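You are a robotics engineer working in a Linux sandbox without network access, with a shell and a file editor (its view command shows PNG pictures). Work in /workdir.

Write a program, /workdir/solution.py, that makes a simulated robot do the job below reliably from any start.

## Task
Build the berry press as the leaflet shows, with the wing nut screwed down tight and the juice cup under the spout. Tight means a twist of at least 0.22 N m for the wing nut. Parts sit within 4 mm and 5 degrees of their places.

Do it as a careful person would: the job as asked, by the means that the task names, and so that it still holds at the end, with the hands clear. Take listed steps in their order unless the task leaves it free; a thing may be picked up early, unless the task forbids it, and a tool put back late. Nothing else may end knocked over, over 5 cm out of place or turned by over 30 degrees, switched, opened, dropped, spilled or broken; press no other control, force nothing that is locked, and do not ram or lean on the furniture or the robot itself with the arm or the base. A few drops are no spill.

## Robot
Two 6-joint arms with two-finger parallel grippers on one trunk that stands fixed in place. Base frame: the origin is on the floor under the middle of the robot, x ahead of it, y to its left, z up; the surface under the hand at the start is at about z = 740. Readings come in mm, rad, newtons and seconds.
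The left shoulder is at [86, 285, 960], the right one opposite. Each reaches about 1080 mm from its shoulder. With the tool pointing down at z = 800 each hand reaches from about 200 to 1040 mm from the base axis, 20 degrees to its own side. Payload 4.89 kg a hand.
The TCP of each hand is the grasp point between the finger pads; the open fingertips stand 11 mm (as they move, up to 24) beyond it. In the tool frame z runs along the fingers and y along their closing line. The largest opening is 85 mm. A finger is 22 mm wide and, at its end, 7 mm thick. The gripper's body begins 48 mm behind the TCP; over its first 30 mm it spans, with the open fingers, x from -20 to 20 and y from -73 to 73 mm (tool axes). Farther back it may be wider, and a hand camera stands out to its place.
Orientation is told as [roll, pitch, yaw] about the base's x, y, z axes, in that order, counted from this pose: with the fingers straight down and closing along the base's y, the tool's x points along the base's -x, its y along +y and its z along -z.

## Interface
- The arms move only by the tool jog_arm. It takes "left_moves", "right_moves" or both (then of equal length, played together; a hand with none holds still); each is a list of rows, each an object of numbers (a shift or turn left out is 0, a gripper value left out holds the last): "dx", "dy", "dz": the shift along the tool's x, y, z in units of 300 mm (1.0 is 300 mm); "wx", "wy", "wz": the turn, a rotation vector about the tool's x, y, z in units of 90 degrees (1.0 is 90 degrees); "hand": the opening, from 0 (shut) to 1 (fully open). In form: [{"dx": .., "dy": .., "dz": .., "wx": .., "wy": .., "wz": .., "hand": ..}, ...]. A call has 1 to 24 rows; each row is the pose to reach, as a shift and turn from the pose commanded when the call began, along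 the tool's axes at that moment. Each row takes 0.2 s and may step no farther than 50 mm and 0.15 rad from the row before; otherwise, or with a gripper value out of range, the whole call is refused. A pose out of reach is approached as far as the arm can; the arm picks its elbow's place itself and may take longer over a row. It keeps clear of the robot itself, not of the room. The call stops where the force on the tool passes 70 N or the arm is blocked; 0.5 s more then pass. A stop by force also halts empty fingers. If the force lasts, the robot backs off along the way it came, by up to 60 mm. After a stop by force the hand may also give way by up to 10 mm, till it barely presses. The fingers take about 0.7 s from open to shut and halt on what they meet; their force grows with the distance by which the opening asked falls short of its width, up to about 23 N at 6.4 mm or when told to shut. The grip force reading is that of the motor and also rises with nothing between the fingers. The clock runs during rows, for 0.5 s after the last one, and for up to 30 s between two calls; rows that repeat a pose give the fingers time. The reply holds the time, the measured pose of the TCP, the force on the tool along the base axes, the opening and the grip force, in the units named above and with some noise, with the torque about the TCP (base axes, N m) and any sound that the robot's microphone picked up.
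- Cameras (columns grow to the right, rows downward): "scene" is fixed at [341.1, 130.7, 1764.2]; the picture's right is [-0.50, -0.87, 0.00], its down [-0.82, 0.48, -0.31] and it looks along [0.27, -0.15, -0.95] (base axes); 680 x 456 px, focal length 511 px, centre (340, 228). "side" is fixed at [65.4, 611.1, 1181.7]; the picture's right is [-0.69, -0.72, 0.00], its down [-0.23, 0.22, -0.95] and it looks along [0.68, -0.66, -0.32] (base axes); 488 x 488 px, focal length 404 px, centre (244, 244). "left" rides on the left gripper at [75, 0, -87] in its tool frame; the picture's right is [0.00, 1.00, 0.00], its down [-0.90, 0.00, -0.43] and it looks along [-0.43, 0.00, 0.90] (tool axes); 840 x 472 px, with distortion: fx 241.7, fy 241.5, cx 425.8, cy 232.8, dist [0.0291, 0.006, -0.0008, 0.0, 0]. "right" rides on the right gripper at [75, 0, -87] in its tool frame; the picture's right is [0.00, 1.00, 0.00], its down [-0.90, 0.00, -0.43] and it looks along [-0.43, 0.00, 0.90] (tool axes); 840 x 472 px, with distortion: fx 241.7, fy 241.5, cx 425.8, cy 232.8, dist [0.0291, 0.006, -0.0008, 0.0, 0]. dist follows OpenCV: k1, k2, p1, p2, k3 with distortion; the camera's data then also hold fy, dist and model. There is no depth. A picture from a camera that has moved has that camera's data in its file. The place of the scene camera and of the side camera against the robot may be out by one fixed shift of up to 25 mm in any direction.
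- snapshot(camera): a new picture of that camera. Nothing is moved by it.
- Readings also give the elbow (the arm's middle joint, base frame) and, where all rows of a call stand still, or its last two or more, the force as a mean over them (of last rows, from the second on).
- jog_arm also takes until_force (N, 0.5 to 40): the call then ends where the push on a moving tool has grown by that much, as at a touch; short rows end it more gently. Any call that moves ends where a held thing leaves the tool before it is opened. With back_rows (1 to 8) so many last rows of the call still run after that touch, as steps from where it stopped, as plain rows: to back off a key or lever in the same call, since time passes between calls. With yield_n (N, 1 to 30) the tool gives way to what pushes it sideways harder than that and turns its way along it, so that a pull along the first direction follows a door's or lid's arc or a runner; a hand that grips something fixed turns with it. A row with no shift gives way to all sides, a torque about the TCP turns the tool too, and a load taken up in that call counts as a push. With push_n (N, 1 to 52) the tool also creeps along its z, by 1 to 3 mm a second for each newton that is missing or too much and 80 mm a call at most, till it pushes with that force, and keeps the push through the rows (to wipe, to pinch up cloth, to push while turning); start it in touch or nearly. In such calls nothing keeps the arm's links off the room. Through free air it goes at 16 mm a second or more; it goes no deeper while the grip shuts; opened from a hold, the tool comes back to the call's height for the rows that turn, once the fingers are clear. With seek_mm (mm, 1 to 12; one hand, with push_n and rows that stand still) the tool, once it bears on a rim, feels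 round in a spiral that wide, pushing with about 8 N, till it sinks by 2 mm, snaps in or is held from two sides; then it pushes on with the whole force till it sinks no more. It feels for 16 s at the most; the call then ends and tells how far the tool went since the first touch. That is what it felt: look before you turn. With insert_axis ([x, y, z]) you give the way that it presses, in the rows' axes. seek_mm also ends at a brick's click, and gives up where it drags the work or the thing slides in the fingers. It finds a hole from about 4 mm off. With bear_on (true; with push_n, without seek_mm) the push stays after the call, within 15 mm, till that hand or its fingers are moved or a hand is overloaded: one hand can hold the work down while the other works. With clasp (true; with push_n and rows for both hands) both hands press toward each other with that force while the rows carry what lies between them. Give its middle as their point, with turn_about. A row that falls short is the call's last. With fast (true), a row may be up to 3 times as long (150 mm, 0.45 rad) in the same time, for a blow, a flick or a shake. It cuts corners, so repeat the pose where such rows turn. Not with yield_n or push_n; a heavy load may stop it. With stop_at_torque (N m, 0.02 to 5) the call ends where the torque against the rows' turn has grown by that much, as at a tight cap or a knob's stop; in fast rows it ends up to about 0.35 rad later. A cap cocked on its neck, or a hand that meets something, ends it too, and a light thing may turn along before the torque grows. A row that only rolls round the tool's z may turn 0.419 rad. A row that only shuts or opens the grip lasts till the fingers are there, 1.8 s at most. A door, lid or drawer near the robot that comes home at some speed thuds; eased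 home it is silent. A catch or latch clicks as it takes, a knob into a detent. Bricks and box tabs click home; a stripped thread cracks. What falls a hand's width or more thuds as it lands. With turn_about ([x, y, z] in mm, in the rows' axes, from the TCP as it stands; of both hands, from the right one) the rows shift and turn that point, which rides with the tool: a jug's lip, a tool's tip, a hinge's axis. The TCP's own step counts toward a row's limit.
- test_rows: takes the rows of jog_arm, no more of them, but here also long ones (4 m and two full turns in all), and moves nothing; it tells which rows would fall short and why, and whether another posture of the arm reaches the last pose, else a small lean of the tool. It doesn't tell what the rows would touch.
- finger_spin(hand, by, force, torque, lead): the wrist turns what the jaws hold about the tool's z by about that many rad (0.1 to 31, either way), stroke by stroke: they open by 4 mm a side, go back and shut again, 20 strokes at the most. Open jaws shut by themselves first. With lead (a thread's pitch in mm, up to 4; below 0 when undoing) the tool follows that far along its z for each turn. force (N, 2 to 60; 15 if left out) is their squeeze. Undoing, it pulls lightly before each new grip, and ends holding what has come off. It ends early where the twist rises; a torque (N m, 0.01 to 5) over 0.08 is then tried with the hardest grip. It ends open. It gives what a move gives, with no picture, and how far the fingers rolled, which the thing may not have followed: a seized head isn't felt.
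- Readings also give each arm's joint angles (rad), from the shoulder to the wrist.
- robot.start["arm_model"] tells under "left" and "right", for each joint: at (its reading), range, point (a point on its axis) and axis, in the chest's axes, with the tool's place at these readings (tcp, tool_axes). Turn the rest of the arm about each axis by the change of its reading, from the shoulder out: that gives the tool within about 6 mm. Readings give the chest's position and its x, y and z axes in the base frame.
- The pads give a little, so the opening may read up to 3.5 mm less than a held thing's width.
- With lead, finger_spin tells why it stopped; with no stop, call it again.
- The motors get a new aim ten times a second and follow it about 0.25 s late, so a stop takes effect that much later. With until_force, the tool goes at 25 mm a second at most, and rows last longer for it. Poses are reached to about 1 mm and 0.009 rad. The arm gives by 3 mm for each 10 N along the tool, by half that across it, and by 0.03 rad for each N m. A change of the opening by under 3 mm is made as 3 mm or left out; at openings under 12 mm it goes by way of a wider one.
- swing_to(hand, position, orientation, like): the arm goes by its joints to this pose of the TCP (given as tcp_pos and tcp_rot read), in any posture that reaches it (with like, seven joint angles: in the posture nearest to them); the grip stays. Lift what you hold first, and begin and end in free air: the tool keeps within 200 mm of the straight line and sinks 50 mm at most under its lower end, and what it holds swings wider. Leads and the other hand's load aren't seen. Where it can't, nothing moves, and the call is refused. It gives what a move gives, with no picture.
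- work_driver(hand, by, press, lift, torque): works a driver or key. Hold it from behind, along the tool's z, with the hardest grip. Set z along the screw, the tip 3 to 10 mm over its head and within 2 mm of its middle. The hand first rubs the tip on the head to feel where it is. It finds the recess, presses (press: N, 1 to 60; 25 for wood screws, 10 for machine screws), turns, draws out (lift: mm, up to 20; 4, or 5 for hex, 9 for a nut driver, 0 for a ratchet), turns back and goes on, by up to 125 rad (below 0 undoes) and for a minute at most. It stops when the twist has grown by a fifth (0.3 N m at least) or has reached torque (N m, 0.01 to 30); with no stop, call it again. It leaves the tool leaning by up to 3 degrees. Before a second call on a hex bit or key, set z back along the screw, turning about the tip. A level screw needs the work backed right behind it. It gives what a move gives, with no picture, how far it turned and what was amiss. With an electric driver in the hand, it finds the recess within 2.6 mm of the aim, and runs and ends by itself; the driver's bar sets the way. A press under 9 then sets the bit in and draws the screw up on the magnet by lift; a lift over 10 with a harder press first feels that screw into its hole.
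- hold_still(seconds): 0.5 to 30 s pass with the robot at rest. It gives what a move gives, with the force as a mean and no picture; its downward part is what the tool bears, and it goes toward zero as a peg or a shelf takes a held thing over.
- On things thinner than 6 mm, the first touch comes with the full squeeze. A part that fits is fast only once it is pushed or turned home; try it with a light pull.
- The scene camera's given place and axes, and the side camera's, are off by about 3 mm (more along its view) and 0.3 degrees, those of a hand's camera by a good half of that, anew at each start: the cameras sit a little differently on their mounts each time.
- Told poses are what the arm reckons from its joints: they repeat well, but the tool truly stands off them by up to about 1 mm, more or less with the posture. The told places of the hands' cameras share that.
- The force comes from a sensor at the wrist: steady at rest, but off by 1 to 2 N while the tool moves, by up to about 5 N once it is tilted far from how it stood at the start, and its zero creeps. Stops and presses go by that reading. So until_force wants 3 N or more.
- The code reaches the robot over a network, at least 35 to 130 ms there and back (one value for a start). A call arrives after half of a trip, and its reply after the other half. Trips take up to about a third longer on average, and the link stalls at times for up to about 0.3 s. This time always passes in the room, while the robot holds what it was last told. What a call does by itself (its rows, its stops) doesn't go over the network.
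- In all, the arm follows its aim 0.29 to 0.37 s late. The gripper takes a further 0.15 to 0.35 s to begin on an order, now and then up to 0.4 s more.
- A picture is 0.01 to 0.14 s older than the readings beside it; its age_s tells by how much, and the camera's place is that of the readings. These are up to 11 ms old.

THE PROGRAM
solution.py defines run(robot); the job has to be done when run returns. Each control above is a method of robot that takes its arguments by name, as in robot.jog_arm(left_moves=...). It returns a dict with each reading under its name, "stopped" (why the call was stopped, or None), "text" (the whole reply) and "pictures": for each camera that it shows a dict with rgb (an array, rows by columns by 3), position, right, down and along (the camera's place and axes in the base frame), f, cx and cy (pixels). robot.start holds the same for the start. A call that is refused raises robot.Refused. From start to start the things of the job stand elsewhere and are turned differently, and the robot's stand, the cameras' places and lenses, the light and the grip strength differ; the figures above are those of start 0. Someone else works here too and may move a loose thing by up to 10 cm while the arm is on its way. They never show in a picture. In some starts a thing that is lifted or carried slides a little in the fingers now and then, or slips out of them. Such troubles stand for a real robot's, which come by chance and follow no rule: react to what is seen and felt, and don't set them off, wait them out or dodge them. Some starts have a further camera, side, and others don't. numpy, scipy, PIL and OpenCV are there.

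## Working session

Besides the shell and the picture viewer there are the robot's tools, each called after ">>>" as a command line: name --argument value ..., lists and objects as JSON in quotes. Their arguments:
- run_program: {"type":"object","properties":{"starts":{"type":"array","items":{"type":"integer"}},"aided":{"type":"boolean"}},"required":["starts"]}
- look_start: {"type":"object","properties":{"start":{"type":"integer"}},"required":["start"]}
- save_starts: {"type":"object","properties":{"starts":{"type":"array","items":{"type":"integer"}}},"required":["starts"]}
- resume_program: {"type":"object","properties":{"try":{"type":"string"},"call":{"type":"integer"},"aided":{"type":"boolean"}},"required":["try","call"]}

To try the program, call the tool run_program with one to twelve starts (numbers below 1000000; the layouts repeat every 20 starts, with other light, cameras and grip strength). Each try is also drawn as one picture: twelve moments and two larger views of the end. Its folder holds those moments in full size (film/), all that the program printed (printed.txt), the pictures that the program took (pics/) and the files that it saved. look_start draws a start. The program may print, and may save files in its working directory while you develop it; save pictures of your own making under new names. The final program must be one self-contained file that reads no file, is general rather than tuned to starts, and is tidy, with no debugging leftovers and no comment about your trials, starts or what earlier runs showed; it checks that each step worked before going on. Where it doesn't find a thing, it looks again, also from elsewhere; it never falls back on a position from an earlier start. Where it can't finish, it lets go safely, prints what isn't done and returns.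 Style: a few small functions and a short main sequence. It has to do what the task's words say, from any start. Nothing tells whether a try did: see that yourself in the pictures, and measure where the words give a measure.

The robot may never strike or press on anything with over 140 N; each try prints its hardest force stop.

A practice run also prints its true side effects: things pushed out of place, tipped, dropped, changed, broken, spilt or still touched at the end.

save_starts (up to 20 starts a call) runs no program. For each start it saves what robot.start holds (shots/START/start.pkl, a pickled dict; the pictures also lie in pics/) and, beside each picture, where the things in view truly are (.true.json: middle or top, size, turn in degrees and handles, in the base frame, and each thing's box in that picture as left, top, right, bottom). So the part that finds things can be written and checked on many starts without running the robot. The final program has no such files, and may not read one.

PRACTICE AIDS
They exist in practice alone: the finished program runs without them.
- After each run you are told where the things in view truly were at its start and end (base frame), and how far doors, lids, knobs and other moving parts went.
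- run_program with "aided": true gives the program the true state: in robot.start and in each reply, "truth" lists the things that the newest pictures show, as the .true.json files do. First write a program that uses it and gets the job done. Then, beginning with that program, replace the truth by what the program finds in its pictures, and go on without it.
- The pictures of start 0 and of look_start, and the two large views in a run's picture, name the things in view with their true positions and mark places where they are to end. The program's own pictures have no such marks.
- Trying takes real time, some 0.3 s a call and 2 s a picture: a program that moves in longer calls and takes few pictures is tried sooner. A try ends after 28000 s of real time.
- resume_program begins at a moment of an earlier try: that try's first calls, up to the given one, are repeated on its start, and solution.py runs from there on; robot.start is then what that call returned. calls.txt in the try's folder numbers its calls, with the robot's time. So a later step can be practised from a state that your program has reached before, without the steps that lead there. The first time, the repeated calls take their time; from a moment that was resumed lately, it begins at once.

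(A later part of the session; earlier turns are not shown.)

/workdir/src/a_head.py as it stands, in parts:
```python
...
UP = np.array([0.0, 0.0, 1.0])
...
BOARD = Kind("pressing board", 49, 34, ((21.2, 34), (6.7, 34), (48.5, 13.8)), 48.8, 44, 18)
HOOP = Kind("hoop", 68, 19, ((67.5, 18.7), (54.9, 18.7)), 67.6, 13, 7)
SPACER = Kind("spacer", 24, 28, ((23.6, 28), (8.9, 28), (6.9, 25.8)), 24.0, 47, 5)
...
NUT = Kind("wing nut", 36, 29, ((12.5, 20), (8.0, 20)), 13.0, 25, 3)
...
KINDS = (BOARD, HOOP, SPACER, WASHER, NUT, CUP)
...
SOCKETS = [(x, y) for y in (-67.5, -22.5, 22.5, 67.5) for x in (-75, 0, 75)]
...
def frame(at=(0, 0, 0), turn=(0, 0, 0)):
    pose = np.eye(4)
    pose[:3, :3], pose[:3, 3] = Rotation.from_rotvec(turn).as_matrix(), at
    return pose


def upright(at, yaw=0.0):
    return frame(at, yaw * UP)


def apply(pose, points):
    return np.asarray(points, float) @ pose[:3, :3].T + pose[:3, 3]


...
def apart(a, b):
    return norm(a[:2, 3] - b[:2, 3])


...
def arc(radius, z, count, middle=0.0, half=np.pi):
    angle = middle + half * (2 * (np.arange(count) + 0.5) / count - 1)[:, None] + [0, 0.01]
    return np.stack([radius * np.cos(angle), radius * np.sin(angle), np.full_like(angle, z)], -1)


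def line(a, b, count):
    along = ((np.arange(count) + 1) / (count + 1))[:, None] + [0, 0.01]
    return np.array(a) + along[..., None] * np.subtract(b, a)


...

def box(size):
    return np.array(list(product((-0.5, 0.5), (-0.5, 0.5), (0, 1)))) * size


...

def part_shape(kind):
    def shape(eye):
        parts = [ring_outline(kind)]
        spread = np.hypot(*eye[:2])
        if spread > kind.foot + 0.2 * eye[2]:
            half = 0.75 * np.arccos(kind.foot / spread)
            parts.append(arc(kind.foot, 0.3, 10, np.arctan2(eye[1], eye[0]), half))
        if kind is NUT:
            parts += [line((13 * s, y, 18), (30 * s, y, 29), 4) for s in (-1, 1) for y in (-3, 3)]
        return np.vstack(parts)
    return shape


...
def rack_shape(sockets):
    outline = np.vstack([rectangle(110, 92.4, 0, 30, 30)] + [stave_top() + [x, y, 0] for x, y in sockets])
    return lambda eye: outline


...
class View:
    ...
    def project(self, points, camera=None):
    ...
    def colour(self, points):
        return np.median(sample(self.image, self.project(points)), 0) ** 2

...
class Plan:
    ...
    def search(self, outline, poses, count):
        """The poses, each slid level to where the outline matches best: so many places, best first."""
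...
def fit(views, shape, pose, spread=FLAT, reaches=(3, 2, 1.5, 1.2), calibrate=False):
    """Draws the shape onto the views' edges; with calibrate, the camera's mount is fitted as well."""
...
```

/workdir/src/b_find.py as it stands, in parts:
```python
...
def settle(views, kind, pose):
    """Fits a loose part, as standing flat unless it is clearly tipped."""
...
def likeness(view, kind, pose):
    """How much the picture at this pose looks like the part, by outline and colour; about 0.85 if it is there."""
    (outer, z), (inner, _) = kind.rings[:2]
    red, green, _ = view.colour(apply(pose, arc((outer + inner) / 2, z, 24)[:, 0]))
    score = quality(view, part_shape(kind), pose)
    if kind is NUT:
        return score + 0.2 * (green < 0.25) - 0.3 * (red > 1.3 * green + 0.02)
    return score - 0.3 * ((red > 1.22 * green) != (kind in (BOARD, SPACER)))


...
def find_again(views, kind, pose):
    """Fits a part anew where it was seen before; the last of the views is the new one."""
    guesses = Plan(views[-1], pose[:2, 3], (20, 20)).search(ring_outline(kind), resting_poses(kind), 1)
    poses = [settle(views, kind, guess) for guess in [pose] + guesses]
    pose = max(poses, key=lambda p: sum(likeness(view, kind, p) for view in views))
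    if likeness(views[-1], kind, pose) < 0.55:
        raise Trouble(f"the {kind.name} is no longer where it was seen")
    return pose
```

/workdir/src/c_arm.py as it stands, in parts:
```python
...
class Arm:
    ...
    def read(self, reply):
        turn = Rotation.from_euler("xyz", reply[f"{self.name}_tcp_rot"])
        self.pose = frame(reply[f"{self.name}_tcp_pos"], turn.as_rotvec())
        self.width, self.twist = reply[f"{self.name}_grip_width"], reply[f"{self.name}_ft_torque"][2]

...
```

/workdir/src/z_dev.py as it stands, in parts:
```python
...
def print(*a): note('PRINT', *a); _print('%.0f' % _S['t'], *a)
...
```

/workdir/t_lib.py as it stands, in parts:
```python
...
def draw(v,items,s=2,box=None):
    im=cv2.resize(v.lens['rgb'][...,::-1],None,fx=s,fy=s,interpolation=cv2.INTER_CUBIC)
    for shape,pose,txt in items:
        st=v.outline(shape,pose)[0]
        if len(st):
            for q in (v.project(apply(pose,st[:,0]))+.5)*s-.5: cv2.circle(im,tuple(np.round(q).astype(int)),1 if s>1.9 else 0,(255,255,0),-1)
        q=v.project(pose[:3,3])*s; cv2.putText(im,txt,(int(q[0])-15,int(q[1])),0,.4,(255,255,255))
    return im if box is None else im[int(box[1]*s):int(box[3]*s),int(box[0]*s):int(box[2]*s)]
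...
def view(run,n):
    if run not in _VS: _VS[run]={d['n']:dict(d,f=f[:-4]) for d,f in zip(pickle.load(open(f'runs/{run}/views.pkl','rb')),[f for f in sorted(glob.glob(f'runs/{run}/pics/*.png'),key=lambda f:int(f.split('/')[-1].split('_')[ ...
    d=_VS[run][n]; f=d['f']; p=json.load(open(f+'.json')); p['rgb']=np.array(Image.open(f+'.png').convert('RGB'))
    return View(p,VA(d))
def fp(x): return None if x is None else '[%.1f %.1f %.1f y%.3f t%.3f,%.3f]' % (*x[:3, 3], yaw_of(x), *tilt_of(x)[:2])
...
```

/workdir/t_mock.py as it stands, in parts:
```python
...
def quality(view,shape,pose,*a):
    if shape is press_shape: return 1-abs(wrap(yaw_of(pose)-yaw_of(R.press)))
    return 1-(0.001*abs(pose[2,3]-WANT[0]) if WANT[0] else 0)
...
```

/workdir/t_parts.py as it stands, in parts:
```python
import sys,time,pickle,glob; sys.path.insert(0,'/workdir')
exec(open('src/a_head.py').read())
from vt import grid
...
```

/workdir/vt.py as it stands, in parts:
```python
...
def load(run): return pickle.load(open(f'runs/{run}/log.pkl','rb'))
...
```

View /tmp/a.png

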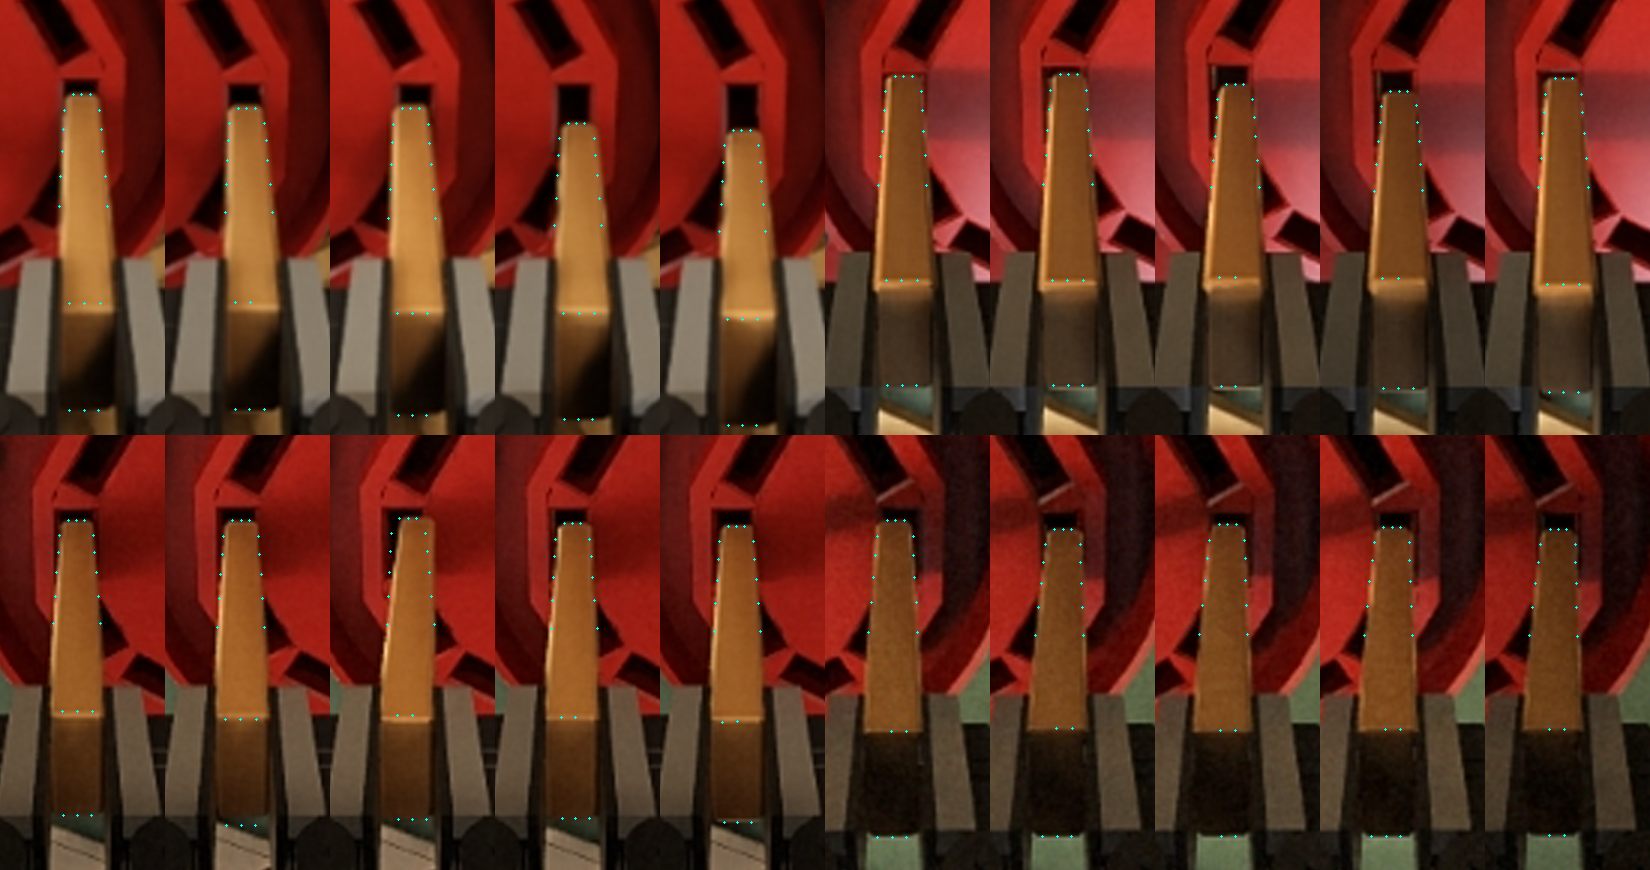

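```bash
cd /workdir && cat > t2.py <<'E'
exec(open('t_lib.py').read())
import re
for run in ['017_start5','017_start7','017_start15','017_start0','017_start12']:
    T=pickle.load(open(f'runs/{run}/trace.pkl','rb')); rack=None; sockets=list(SOCKETS); out=[]
    for l in open(f'runs/{run}/notes.txt'):
        m=re.search(r'fit v(\d+) (\S+) (\S+) OK \[(\S+) (\S+) 752.0 y(\S+) ',l)
        if not m: continue
        n=int(m[1]); p=upright((float(m[4]),float(m[5]),752),float(m[6]))
        if m[2].startswith('<'): rack=p; continue
        if not m[2].startswith('stave'): continue
        v=view(run,n); sh=rack_shape(sockets); rack=fit([v],sh,rack)
        e=rack@frame((*sockets[0],0)); sockets.pop(0)
        st=min((t for t in T[n-1]['truth'] if t['name']=='stave'),key=lambda t:norm(np.array(t['centre'][:2])-e[:2,3]))
        out.append((*(p[:2,3]-st['centre'][:2]),*(e[:2,3]-st['centre'][:2]),quality(v,sh,rack,.15),quality(v,stave_shape,e),quality(v,stave_shape,e@frame((0,-45,0)))))
    if out: print(run); print(np.round(out,2).T)
E
python3 t2.py
```

```text
017_start5
[[ 0.7   1.9   1.6   2.4   2.6   1.1   2.5   2.9   2.8   2.3   1.3   1.3 ]
 [-0.6  -0.2  -0.5  -1.    0.6  -0.7   0.1  -0.2  -0.7   1.3  -0.4   0.2 ]
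 [-1.08  0.57  1.37 -0.54  0.97  0.68 -0.03  1.31  1.26 -0.58  0.95  0.73]
 [ 0.08  0.67  0.34 -0.14  0.6   0.09  0.87  0.53 -0.09  0.94  0.45  0.71]
 [ 0.58  0.72  0.74  0.6   0.71  0.8   0.68  0.78  0.8   0.73  0.83  0.83]
 [ 0.41  0.59  0.82  0.27  0.62  0.75  0.45  0.57  0.77  0.44  0.62  0.72]
 [-0.12  0.05  0.01  0.16  0.18 -0.03 -0.22 -0.16 -0.   -0.25 -0.08  0.07]]
017_start7
[[ 0.5   1.    1.1  -0.6   0.3   0.1   0.2   0.6   0.6   0.7   0.9   0.7 ]
 [ 0.7   0.3  -0.3   0.7   1.    0.    0.5   0.3   0.8   1.6   1.2   0.1 ]
 [ 0.14 -0.05  0.56 -0.95 -0.88 -1.19 -0.51 -0.43 -0.71 -0.01 -0.06 -0.72]
 [ 1.31  0.84  0.82  1.29  0.74  0.63  0.79  0.57  0.19  1.06  0.7   0.31]
 [ 0.64  0.72  0.72  0.69  0.71  0.77  0.78  0.8   0.78  0.77  0.82  0.82]
 [ 0.73  0.76  0.83  0.65  0.69  0.68  0.8   0.68  0.77  0.74  0.72  0.77]
 [ 0.    0.12  0.02 -0.01 -0.1   0.11  0.   -0.16 -0.   -0.05 -0.01 -0.02]]
017_start15
[[ 1.    0.5   1.2   1.1   0.5   0.9   0.5   1.5   0.9   0.8   0.9   0.9 ]
 [-0.5  -0.6   0.4  -0.7  -0.8  -0.7  -0.4   0.8  -0.6  -0.4  -0.4  -0.5 ]
 [ 0.69  0.05  0.78 -0.01  0.23  0.25  0.5   0.55  0.31  0.1   0.59  0.53]
 [-0.09  0.04  0.29 -0.11 -0.25  0.08  0.05 -0.04  0.02 -0.25 -0.05 -0.24]
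 [ 0.62  0.58  0.65  0.63  0.71  0.76  0.78  0.78  0.81  0.75  0.84  0.85]
 [ 0.82  0.67  0.87  0.61  0.74  0.85  0.81  0.71  0.79  0.73  0.83  0.84]
 [-0.01  0.16 -0.01  0.12 -0.    0.01 -0.11 -0.2  -0.04 -0.22 -0.15 -0.03]]
017_start0
[[-0.3  -1.    0.6  -0.9  -0.6   0.4  -1.   -0.8   0.3  -0.7  -0.7   0.6 ]
 [ 0.5  -0.6  -1.   -1.    1.4  -0.9   0.    0.1  -0.9   0.2  -0.2  -1.1 ]
 [-2.42 -1.14 -0.7  -1.23 -0.94 -1.06 -2.47 -0.82 -0.95 -2.33 -0.66 -0.79]
 [ 0.49 -0.58 -0.31 -0.91  0.5  -0.35  0.44  0.55 -0.55  0.4   0.33 -0.79]
 [ 0.57  0.71  0.73  0.67  0.74  0.79  0.69  0.8   0.79  0.69  0.81  0.82]
 [ 0.54  0.75  0.81  0.71  0.69  0.82  0.6   0.72  0.86  0.58  0.63  0.78]
 [-0.05  0.15  0.    0.14  0.12 -0.06 -0.09 -0.14 -0.04 -0.15 -0.11 -0.03]]
```

```bash
cd /workdir && sed -n 50,53p runs/018_start7/calls.txt | cut -c1-400; grep -h "left the\|leaves\|slip" runs/017_start*/notes.txt | cut -c1-220; python3 - <<'E'
import pickle
T=pickle.load(open('/workdir/runs/017_start15/trace.pkl','rb'))
print({r['stopped'] for r in T if r.get('stopped')})
T=pickle.load(open('/workdir/runs/018_start7/trace.pkl','rb'))
print(T[50]['text'])
E
```

```text
50 87.0 s jog_arm
51 88.2 s jog_arm
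52 89.7 s jog_arm
53 91.3 s jog_arm
 262  457.8   ! left [822.2, 424.1, 1042.1] F [-0.1, 0.4, -0.3] w 0.0 heard: thud / stopped in row 5 (left hand): the held thing left the tool; the comman
 262  457.8   PRINT Trouble: the part slipped out of the fingers
 404  665.4   ! right [693.0, -331.5, 1033.0] F [-0.1, 1.9, -1.3] w 36.5 heard: thud / stopped in row 8 (right hand): the held thing left the tool; the comma
 404  665.4   PRINT Trouble: the right arm did not get where it was sent: stopped in row 8 (right hand): the held thing left the tool; the commanded pose is now the measured one
 405  667.5   PRINT Trouble: the part slipped out of the fingers
{"stopped in row 4 (left hand): the force on the tool changed by as much as was asked; the commanded pose now lies on the row's line, as far along as the tool got", "stopped in row 9 (right hand): the force on the tool changed by as much as was asked; the commanded pose now lies on the row's line, as far along as the tool got", "stopped in row 3 (left hand): the force on the tool changed by as much as was asked; the commanded pose now lies on the row's line, as far along as the tool got", 'stopped in row 8 (right hand): the held thing left the tool; the commanded pose is now the measured one'}
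time: 88.2
left_tcp_pos: [820.3, 79.4, 947.4]
left_tcp_rot: [0.002, 0.005, 0.988]
left_wrist_force: [0.0, 0.0, 0.2]
left_ft_torque: [0.0, 0.02, 0.01]
left_grip_width: 10.1
left_finger_force: 25.6
left_joint angles: [0.258, 0.899, 0.0, 0.763, 1.656, 1.567, 1.248]
left_elbow: [380.1, 328.0, 1224.8]
right_tcp_pos: [480.4, -540.3, 1060.5]
right_tcp_rot: [0.002, 0.003, 0.009]
right_wrist_force: [-0.2, 0.1, 0.5]
right_ft_torque: [-0.02, -0.04, 0.01]
right_grip_width: 85.1
right_finger_force: 0.0
right_joint angles: [-0.59, -0.159, 0.0, 1.927, 1.765, 1.571, -0.599]
right_elbow: [7.9, -377.1, 1380.0]
left joints allow a turn about the tool's z of: [4.189, -1.745]
chest position: [-0.0, -0.1, 960.0]
chest axes: [[1.0, 0.0, 0.0], [0.0, 1.0, 0.0], [0.0, 0.0, 1.0]]
```

```bash
cd /workdir && cat > t2.py <<'E'
exec(open('t_lib.py').read())
import re,collections
S=collections.defaultdict(list)
K={k.name[:4]:k for k in KINDS}
for run in ['017_start5','017_start7','017_start15','017_start0','017_start12','017_start1']:
    for l in open(f'runs/{run}/notes.txt'):
        m=re.search(r'parts v(\d+) (.*)',l)
        if not m: continue
        v=view(run,int(m[1]))
        for k,x,y,z,yaw,a,b in re.findall(r'(\w+)\[(\S+) (\S+) (\S+) y(\S+) t(\S+),(\S+)\]',m[2]):
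            kind=K[k]; p=frame((float(x),float(y),float(z)),(float(a),float(b),0))@upright((0,0,0),float(yaw))
            (outer, z), (inner, _) = kind.rings[:2]
            r,g,b_=v.colour(apply(p, arc((outer + inner) / 2, z, 24)[:, 0]))
            S[k].append((r/g,g/b_,g,quality(v,part_shape(kind),p)))
for k,a in S.items(): print(k,len(a),*[np.percentile(c,[0,10,50,90,100]).round(2) for c in np.array(a).T])
E
python3 t2.py; python3 - <<'E'
import cv2,numpy as np
ims=[cv2.resize(cv2.imread(f'/workdir/shots/{i}/pics/'+[f for f in __import__('os').listdir(f'/workdir/shots/{i}/pics') if f.endswith('scene.png')][0]),(340,228),interpolation=cv2.INTER_AREA) for i in range(20)]
cv2.imwrite('/tmp/a.png',np.vstack([np.hstack(ims[k:k+5]) for k in range(0,20,5)]))
E
```

```text
hoop 35 [0.98 1.   1.04 1.15 1.15] [0.97 1.   1.11 1.17 1.2 ] [0.38 0.48 0.7  1.   1.  ] [0.86 0.87 0.91 0.93 0.96]
pres 22 [1.46 1.58 1.67 1.71 1.84] [1.46 1.63 1.96 2.1  2.19] [0.23 0.33 0.4  0.42 0.43] [0.76 0.79 0.82 0.86 0.89]
spac 97 [1.25 1.33 1.54 1.68 1.95] [1.11 1.33 1.7  1.96 2.34] [0.13 0.37 0.48 0.64 0.71] [0.71 0.81 0.9  0.94 0.96]
wash 61 [0.99 1.   1.   1.11 1.16] [0.97 1.   1.   1.16 1.23] [0.44 0.56 0.97 1.   1.  ] [0.72 0.74 0.9  0.96 0.99]
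cup 57 [1.   1.01 1.04 1.06 1.07] [1.   1.01 1.05 1.08 1.09] [0.45 0.72 0.87 0.97 0.99] [0.81 0.86 0.92 0.95 0.96]
wing 45 [0.96 1.05 1.13 1.18 1.23] [0.96 0.99 1.09 1.16 1.22] [0.11 0.12 0.16 0.24 0.34] [0.53 0.61 0.68 0.81 0.91]
```

View /tmp/a.png

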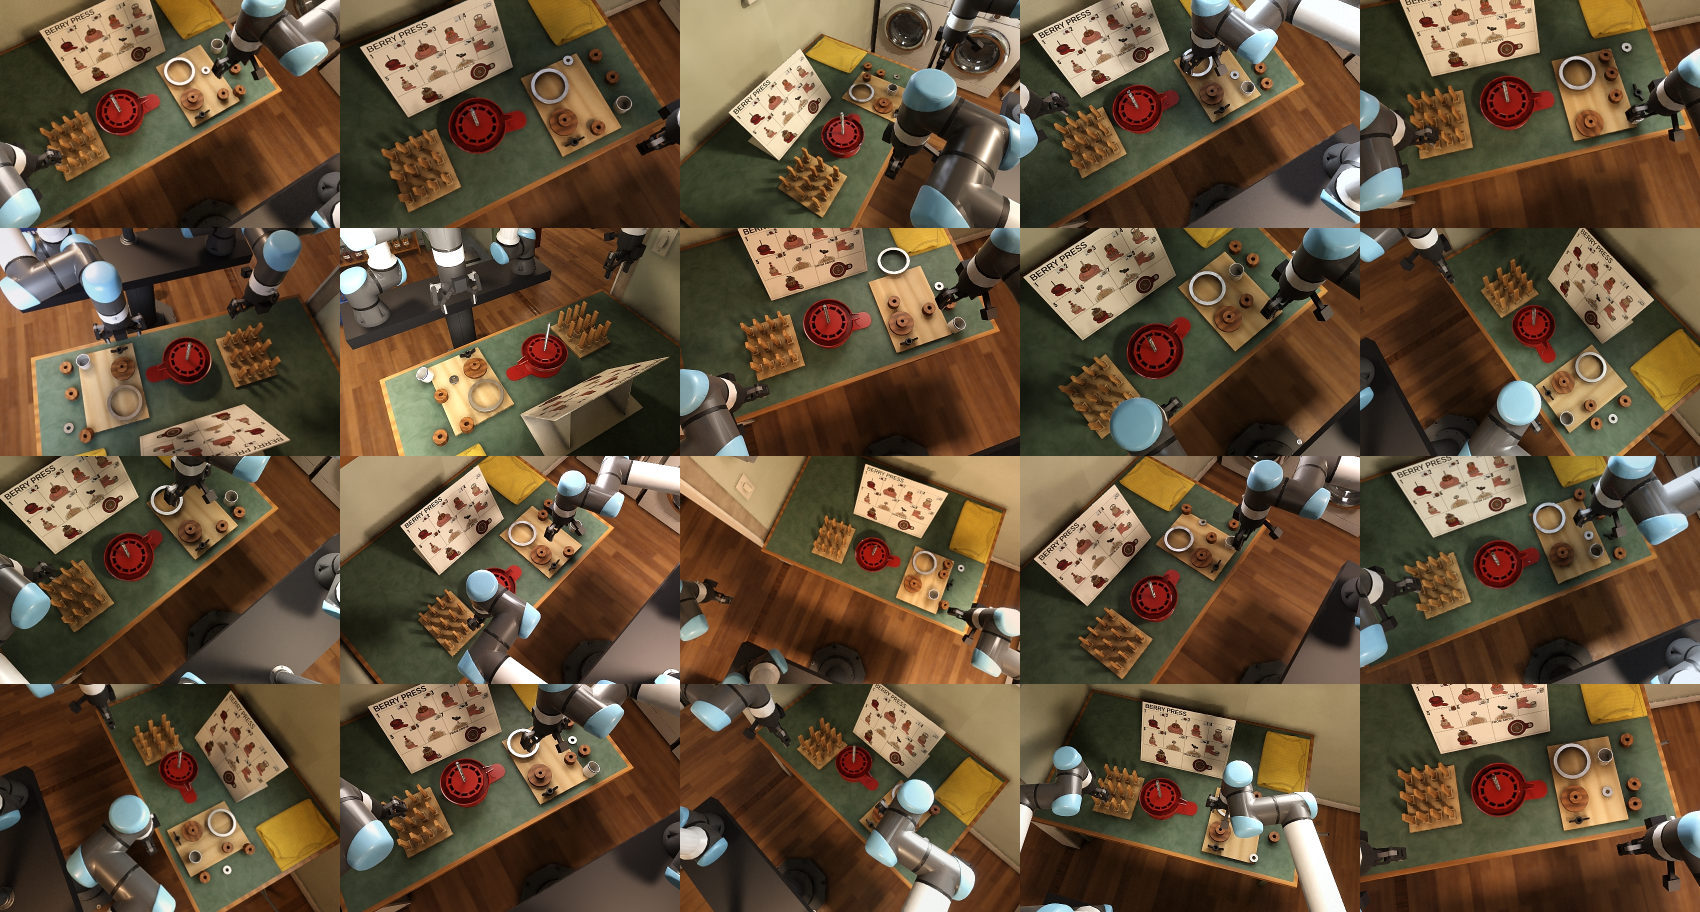

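```bash
cd /workdir && cp -r src src_017 && python3 - <<'E'
import re
def sub(f,a,b,c=1):
    s=open(f).read(); assert a in s,(f,a); open(f,'w').write(s.replace(a,b,c))
A='src/a_head.py'; B='src/b_find.py'; C='src/c_arm.py'
sub(A,"""            parts += [line((13 * s, y, 18), (30 * s, y, 29), 4) for s in (-1, 1) for y in (-3, 3)]
""","""            parts += [wing_outline(-eye[0]) * (-1, 1, 1), wing_outline(eye[0])]
""")
sub(A,"def part_shape(kind):",'''def wing_outline(eye_x):
    ridge = [line((13, y, 18.5), (30, y, 28), 4) for y in (-2.8, 2.8)] + [line((30, y, 28), (36, y, 24), 1) for y in (-2.8, 2.8)]
    end = 10 if eye_x > 36 else 24
    return np.vstack(ridge + [line((35.7, -3, end), (35.7, 3, end), 2)])


def part_shape(kind):''')
sub(A,'''def box(size):''','''def hoop_pieces(z):
    return [np.vstack([arc(r, z + rise, 3, k * np.pi / 6, 0.42)[:, 0] for r in (54, 69) for rise in (0, HOOP.height)])
            for k in range(12)]


def box(size):''')
sub(B,'''    red, green, _ = view.colour(apply(pose, arc((outer + inner) / 2, z, 24)[:, 0]))
    score = quality(view, part_shape(kind), pose)
    if kind is NUT:
        return score + 0.2 * (green < 0.25) - 0.3 * (red > 1.3 * green + 0.02)
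    return score - 0.3 * ((red > 1.22 * green) != (kind in (BOARD, SPACER)))
''','''    red, green, blue = view.colour(apply(pose, arc((outer + inner) / 2, z, 24)[:, 0]))
    score = quality(view, part_shape(kind), pose)
    if kind is NUT:
        return score + 0.15 * (green < 0.35) - 0.3 * (red > 1.3 * green + 0.02)
    if kind in (BOARD, SPACER):
        return score - 0.3 * (red < 1.25 * blue or red > 2.2 * green)
    return score - 0.3 * (red > 1.65 * blue)
''')
sub(B,'''    pose = max(poses, key=lambda p: sum(likeness(view, kind, p) for view in views))
    if likeness(views[-1], kind, pose) < 0.55:
''','''    pose = max(poses, key=lambda p: sum(quality(view, part_shape(kind), p) for view in views))
    if quality(views[-1], part_shape(kind), pose, 0.2) < 0.48:
''')
E
cat > t2.py <<'E'
exec(open('t_lib.py').read())
import re
ims=[]
for run in ['017_start5','017_start15','017_start0','017_start12','017_start7']:
    T=pickle.load(open(f'runs/{run}/trace.pkl','rb')); out=[]
    for l in open(f'runs/{run}/notes.txt'):
        m=re.search(r'parts v(\d+) .*wing\[(\S+) (\S+) (\S+) y(\S+) t(\S+),(\S+)\]',l)
        if not m: continue
        v=view(run,int(m[1])); p=frame(tuple(map(float,m.groups()[1:4])),(float(m[6]),float(m[7]),0))@upright((0,0,0),float(m[5]))
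        q=settle([v],NUT,p); out.append('%s %.2f %.2f'%(fp(q)[1:-1].replace(' t0.000,0.000','').replace(' t-0.000,0.000',''),quality(v,part_shape(NUT),q),likeness(v,NUT,q)))
        last=(v,q)
    print(run,*out[:9],sep='\n   ')
    c=last[0].project(last[1][:3,3]).astype(int); ims.append(draw(last[0],[(part_shape(NUT),last[1],'')],2,(c[0]-70,c[1]-60,c[0]+70,c[1]+60)))
cv2.imwrite('/tmp/a.png',np.hstack([cv2.resize(i,(280,240)) for i in ims]))
E
python3 t2.py
```

```text
017_start5
   466.6 -159.3 752.0 y1.568 0.69 0.84
   466.0 -159.2 752.0 y1.573 0.82 0.97
   466.9 -158.9 752.0 y1.568 0.67 0.82
   466.7 -159.1 752.0 y1.568 0.71 0.86
   468.4 -149.2 740.0 y1.619 0.55 0.70
   466.8 -159.2 752.0 y1.566 0.71 0.86
   466.8 -159.1 752.0 y1.569 0.71 0.86
   466.7 -159.1 752.0 y1.563 0.75 0.90
   466.6 -159.0 752.0 y1.564 0.71 0.86
017_start15
   666.0 -109.6 752.0 y1.567 0.70 0.85
   665.9 -110.0 752.0 y1.573 0.84 0.99
   666.1 -109.9 752.0 y1.566 0.71 0.86
   666.0 -109.8 752.0 y-1.567 0.85 1.00
   666.3 -110.0 752.0 y1.566 0.71 0.86
   666.1 -109.9 752.0 y1.567 0.70 0.85
   666.0 -109.8 752.0 y1.568 0.71 0.86
   667.5 -100.2 740.0 y1.862 0.56 0.71
   665.9 -109.7 752.0 y1.567 0.72 0.87
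017_start0
   567.2 -158.9 752.0 y1.573 0.72 0.87
   566.8 -159.7 752.0 y1.577 0.85 1.00
   567.1 -158.7 752.0 y1.571 0.72 0.87
   566.9 -158.4 752.0 y1.569 0.71 0.86
   566.9 -158.4 752.0 y1.568 0.73 0.88
   566.8 -158.5 752.0 y1.571 0.71 0.86
   566.9 -158.6 752.0 y1.569 0.71 0.86
017_start12
   870.4 -356.7 752.0 y3.034 0.50 0.65
   874.9 -358.8 740.0 y3.049 0.53 0.68
   874.5 -358.5 740.0 y-0.101 0.54 0.69
   875.2 -358.5 740.0 y-0.106 0.54 0.69
017_start7
   616.4 -158.5 752.0 y1.557 0.67 0.82
   616.1 -159.0 752.0 y1.570 0.86 1.01Traceback (most recent call last):
  File "/workdir/t2.py", line 14, in <module>
    cv2.imwrite('/tmp/a.png',np.hstack([cv2.resize(i,(280,240)) for i in ims]))
                                        ~~~~~~~~~~^^^^^^^^^^^^^
cv2.error: OpenCV(4.12.0) /io/opencv/modules/imgproc/src/resize.cpp:4208: error: (-215:Assertion failed) !ssize.empty() in function 'resize'
```

View /tmp/a.png

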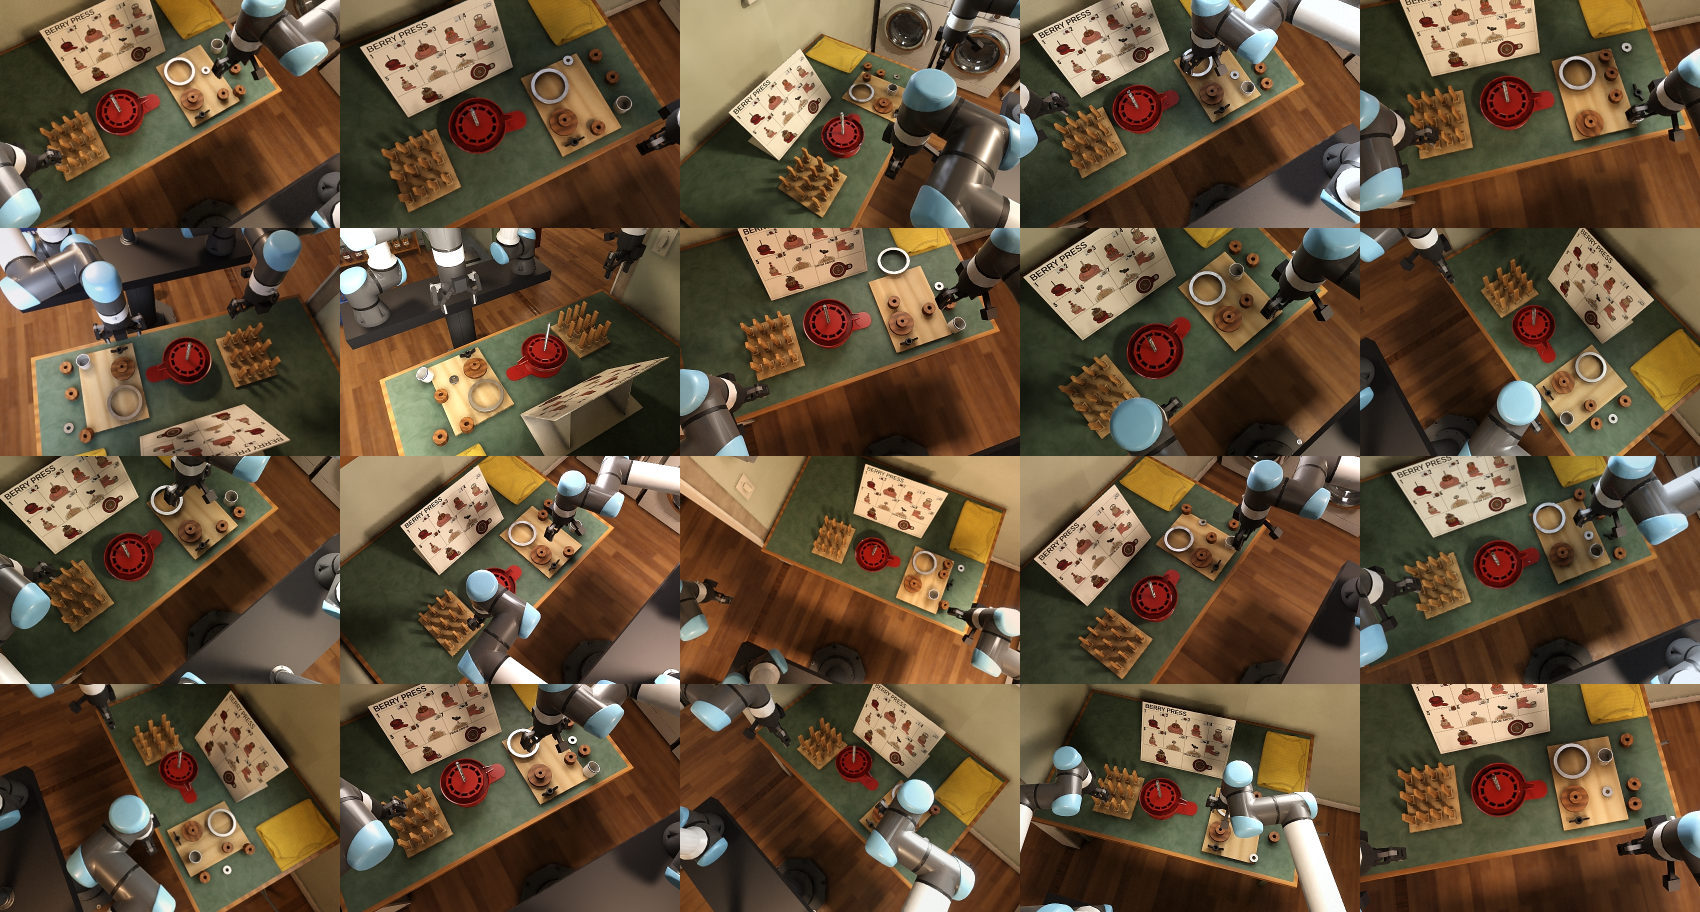

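```bash
cd /workdir && grep -n "wing" runs/017_start12/notes.txt | sed -E 's/(hoop|pres|spac|wash|cup)\[[^]]*\] [0-9.]+ ?//g' | cut -c1-200; cat > t2.py <<'E'
exec(open('t_lib.py').read())
import re
ims=[];run='017_start12'
for d in pickle.load(open(f'runs/{run}/views.pkl','rb')):
    if d['arm']=='right' and d['width']>80 and apart(d['pose'],frame((875,-358,0)))<200:
        v=view(run,d['n']); q=settle([v],NUT,frame((875,-358,740))); c=v.project(q[:3,3]+15*UP).astype(int)
        print(d['n'],fp(d['pose']),fp(q),'%.2f %.2f'%(quality(v,part_shape(NUT),q),likeness(v,NUT,q)))
        if 50<c[0]<790 and c[1]>40: ims.append(np.vstack([draw(v,it,3,(c[0]-50,c[1]-40,c[0]+50,c[1]+40)) for it in ([],[(part_shape(NUT),q,'')])]))
cv2.imwrite('/tmp/a.png',np.hstack(ims[:5]))
E
python3 t2.py
```

```text
6:  35   62.1   parts v35 wing[874.4 -358.0 740.0 y3.047 t0.000,0.000] 0.75
11:  45   80.5   parts v45 wing[868.7 -356.9 752.0 y3.044 t0.000,0.000] 0.73
21:  65  116.9   parts v65 wing[874.0 -358.1 740.0 y3.046 t0.000,0.000] 0.76
26:  75  135.2   parts v75 wing[874.7 -358.5 740.0 y-0.096 t0.000,0.000] 0.75
32:  84  154.7 PRINT Not done: pressing board, stave 1, stave 2, stave 3, stave 4, stave 5, stave 6, stave 7, stave 8, stave 9, stave 10, stave 11, stave 12, hoop, spacer 1, spacer 2, spacer 3, washer
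35 [795.9 -313.4 1024.9 y0.000 t-0.003,0.000] [870.2 -356.7 752.0 y3.036 t0.000,0.000] 0.50 0.65
45 [796.2 -312.9 1024.2 y0.002 t0.002,-0.002] [875.0 -358.8 740.0 y3.049 t0.000,0.000] 0.53 0.68
55 [796.6 -312.8 1025.0 y0.004 t0.000,0.000] [875.9 -358.5 740.0 y3.051 t0.000,0.000] 0.46 0.61
65 [796.1 -312.8 1025.5 y-0.002 t-0.002,-0.003] [874.6 -358.5 740.0 y3.041 t0.000,0.000] 0.54 0.69
75 [796.6 -313.3 1025.6 y0.004 t0.000,-0.003] [875.0 -358.6 740.0 y3.038 t0.000,0.000] 0.54 0.69
```

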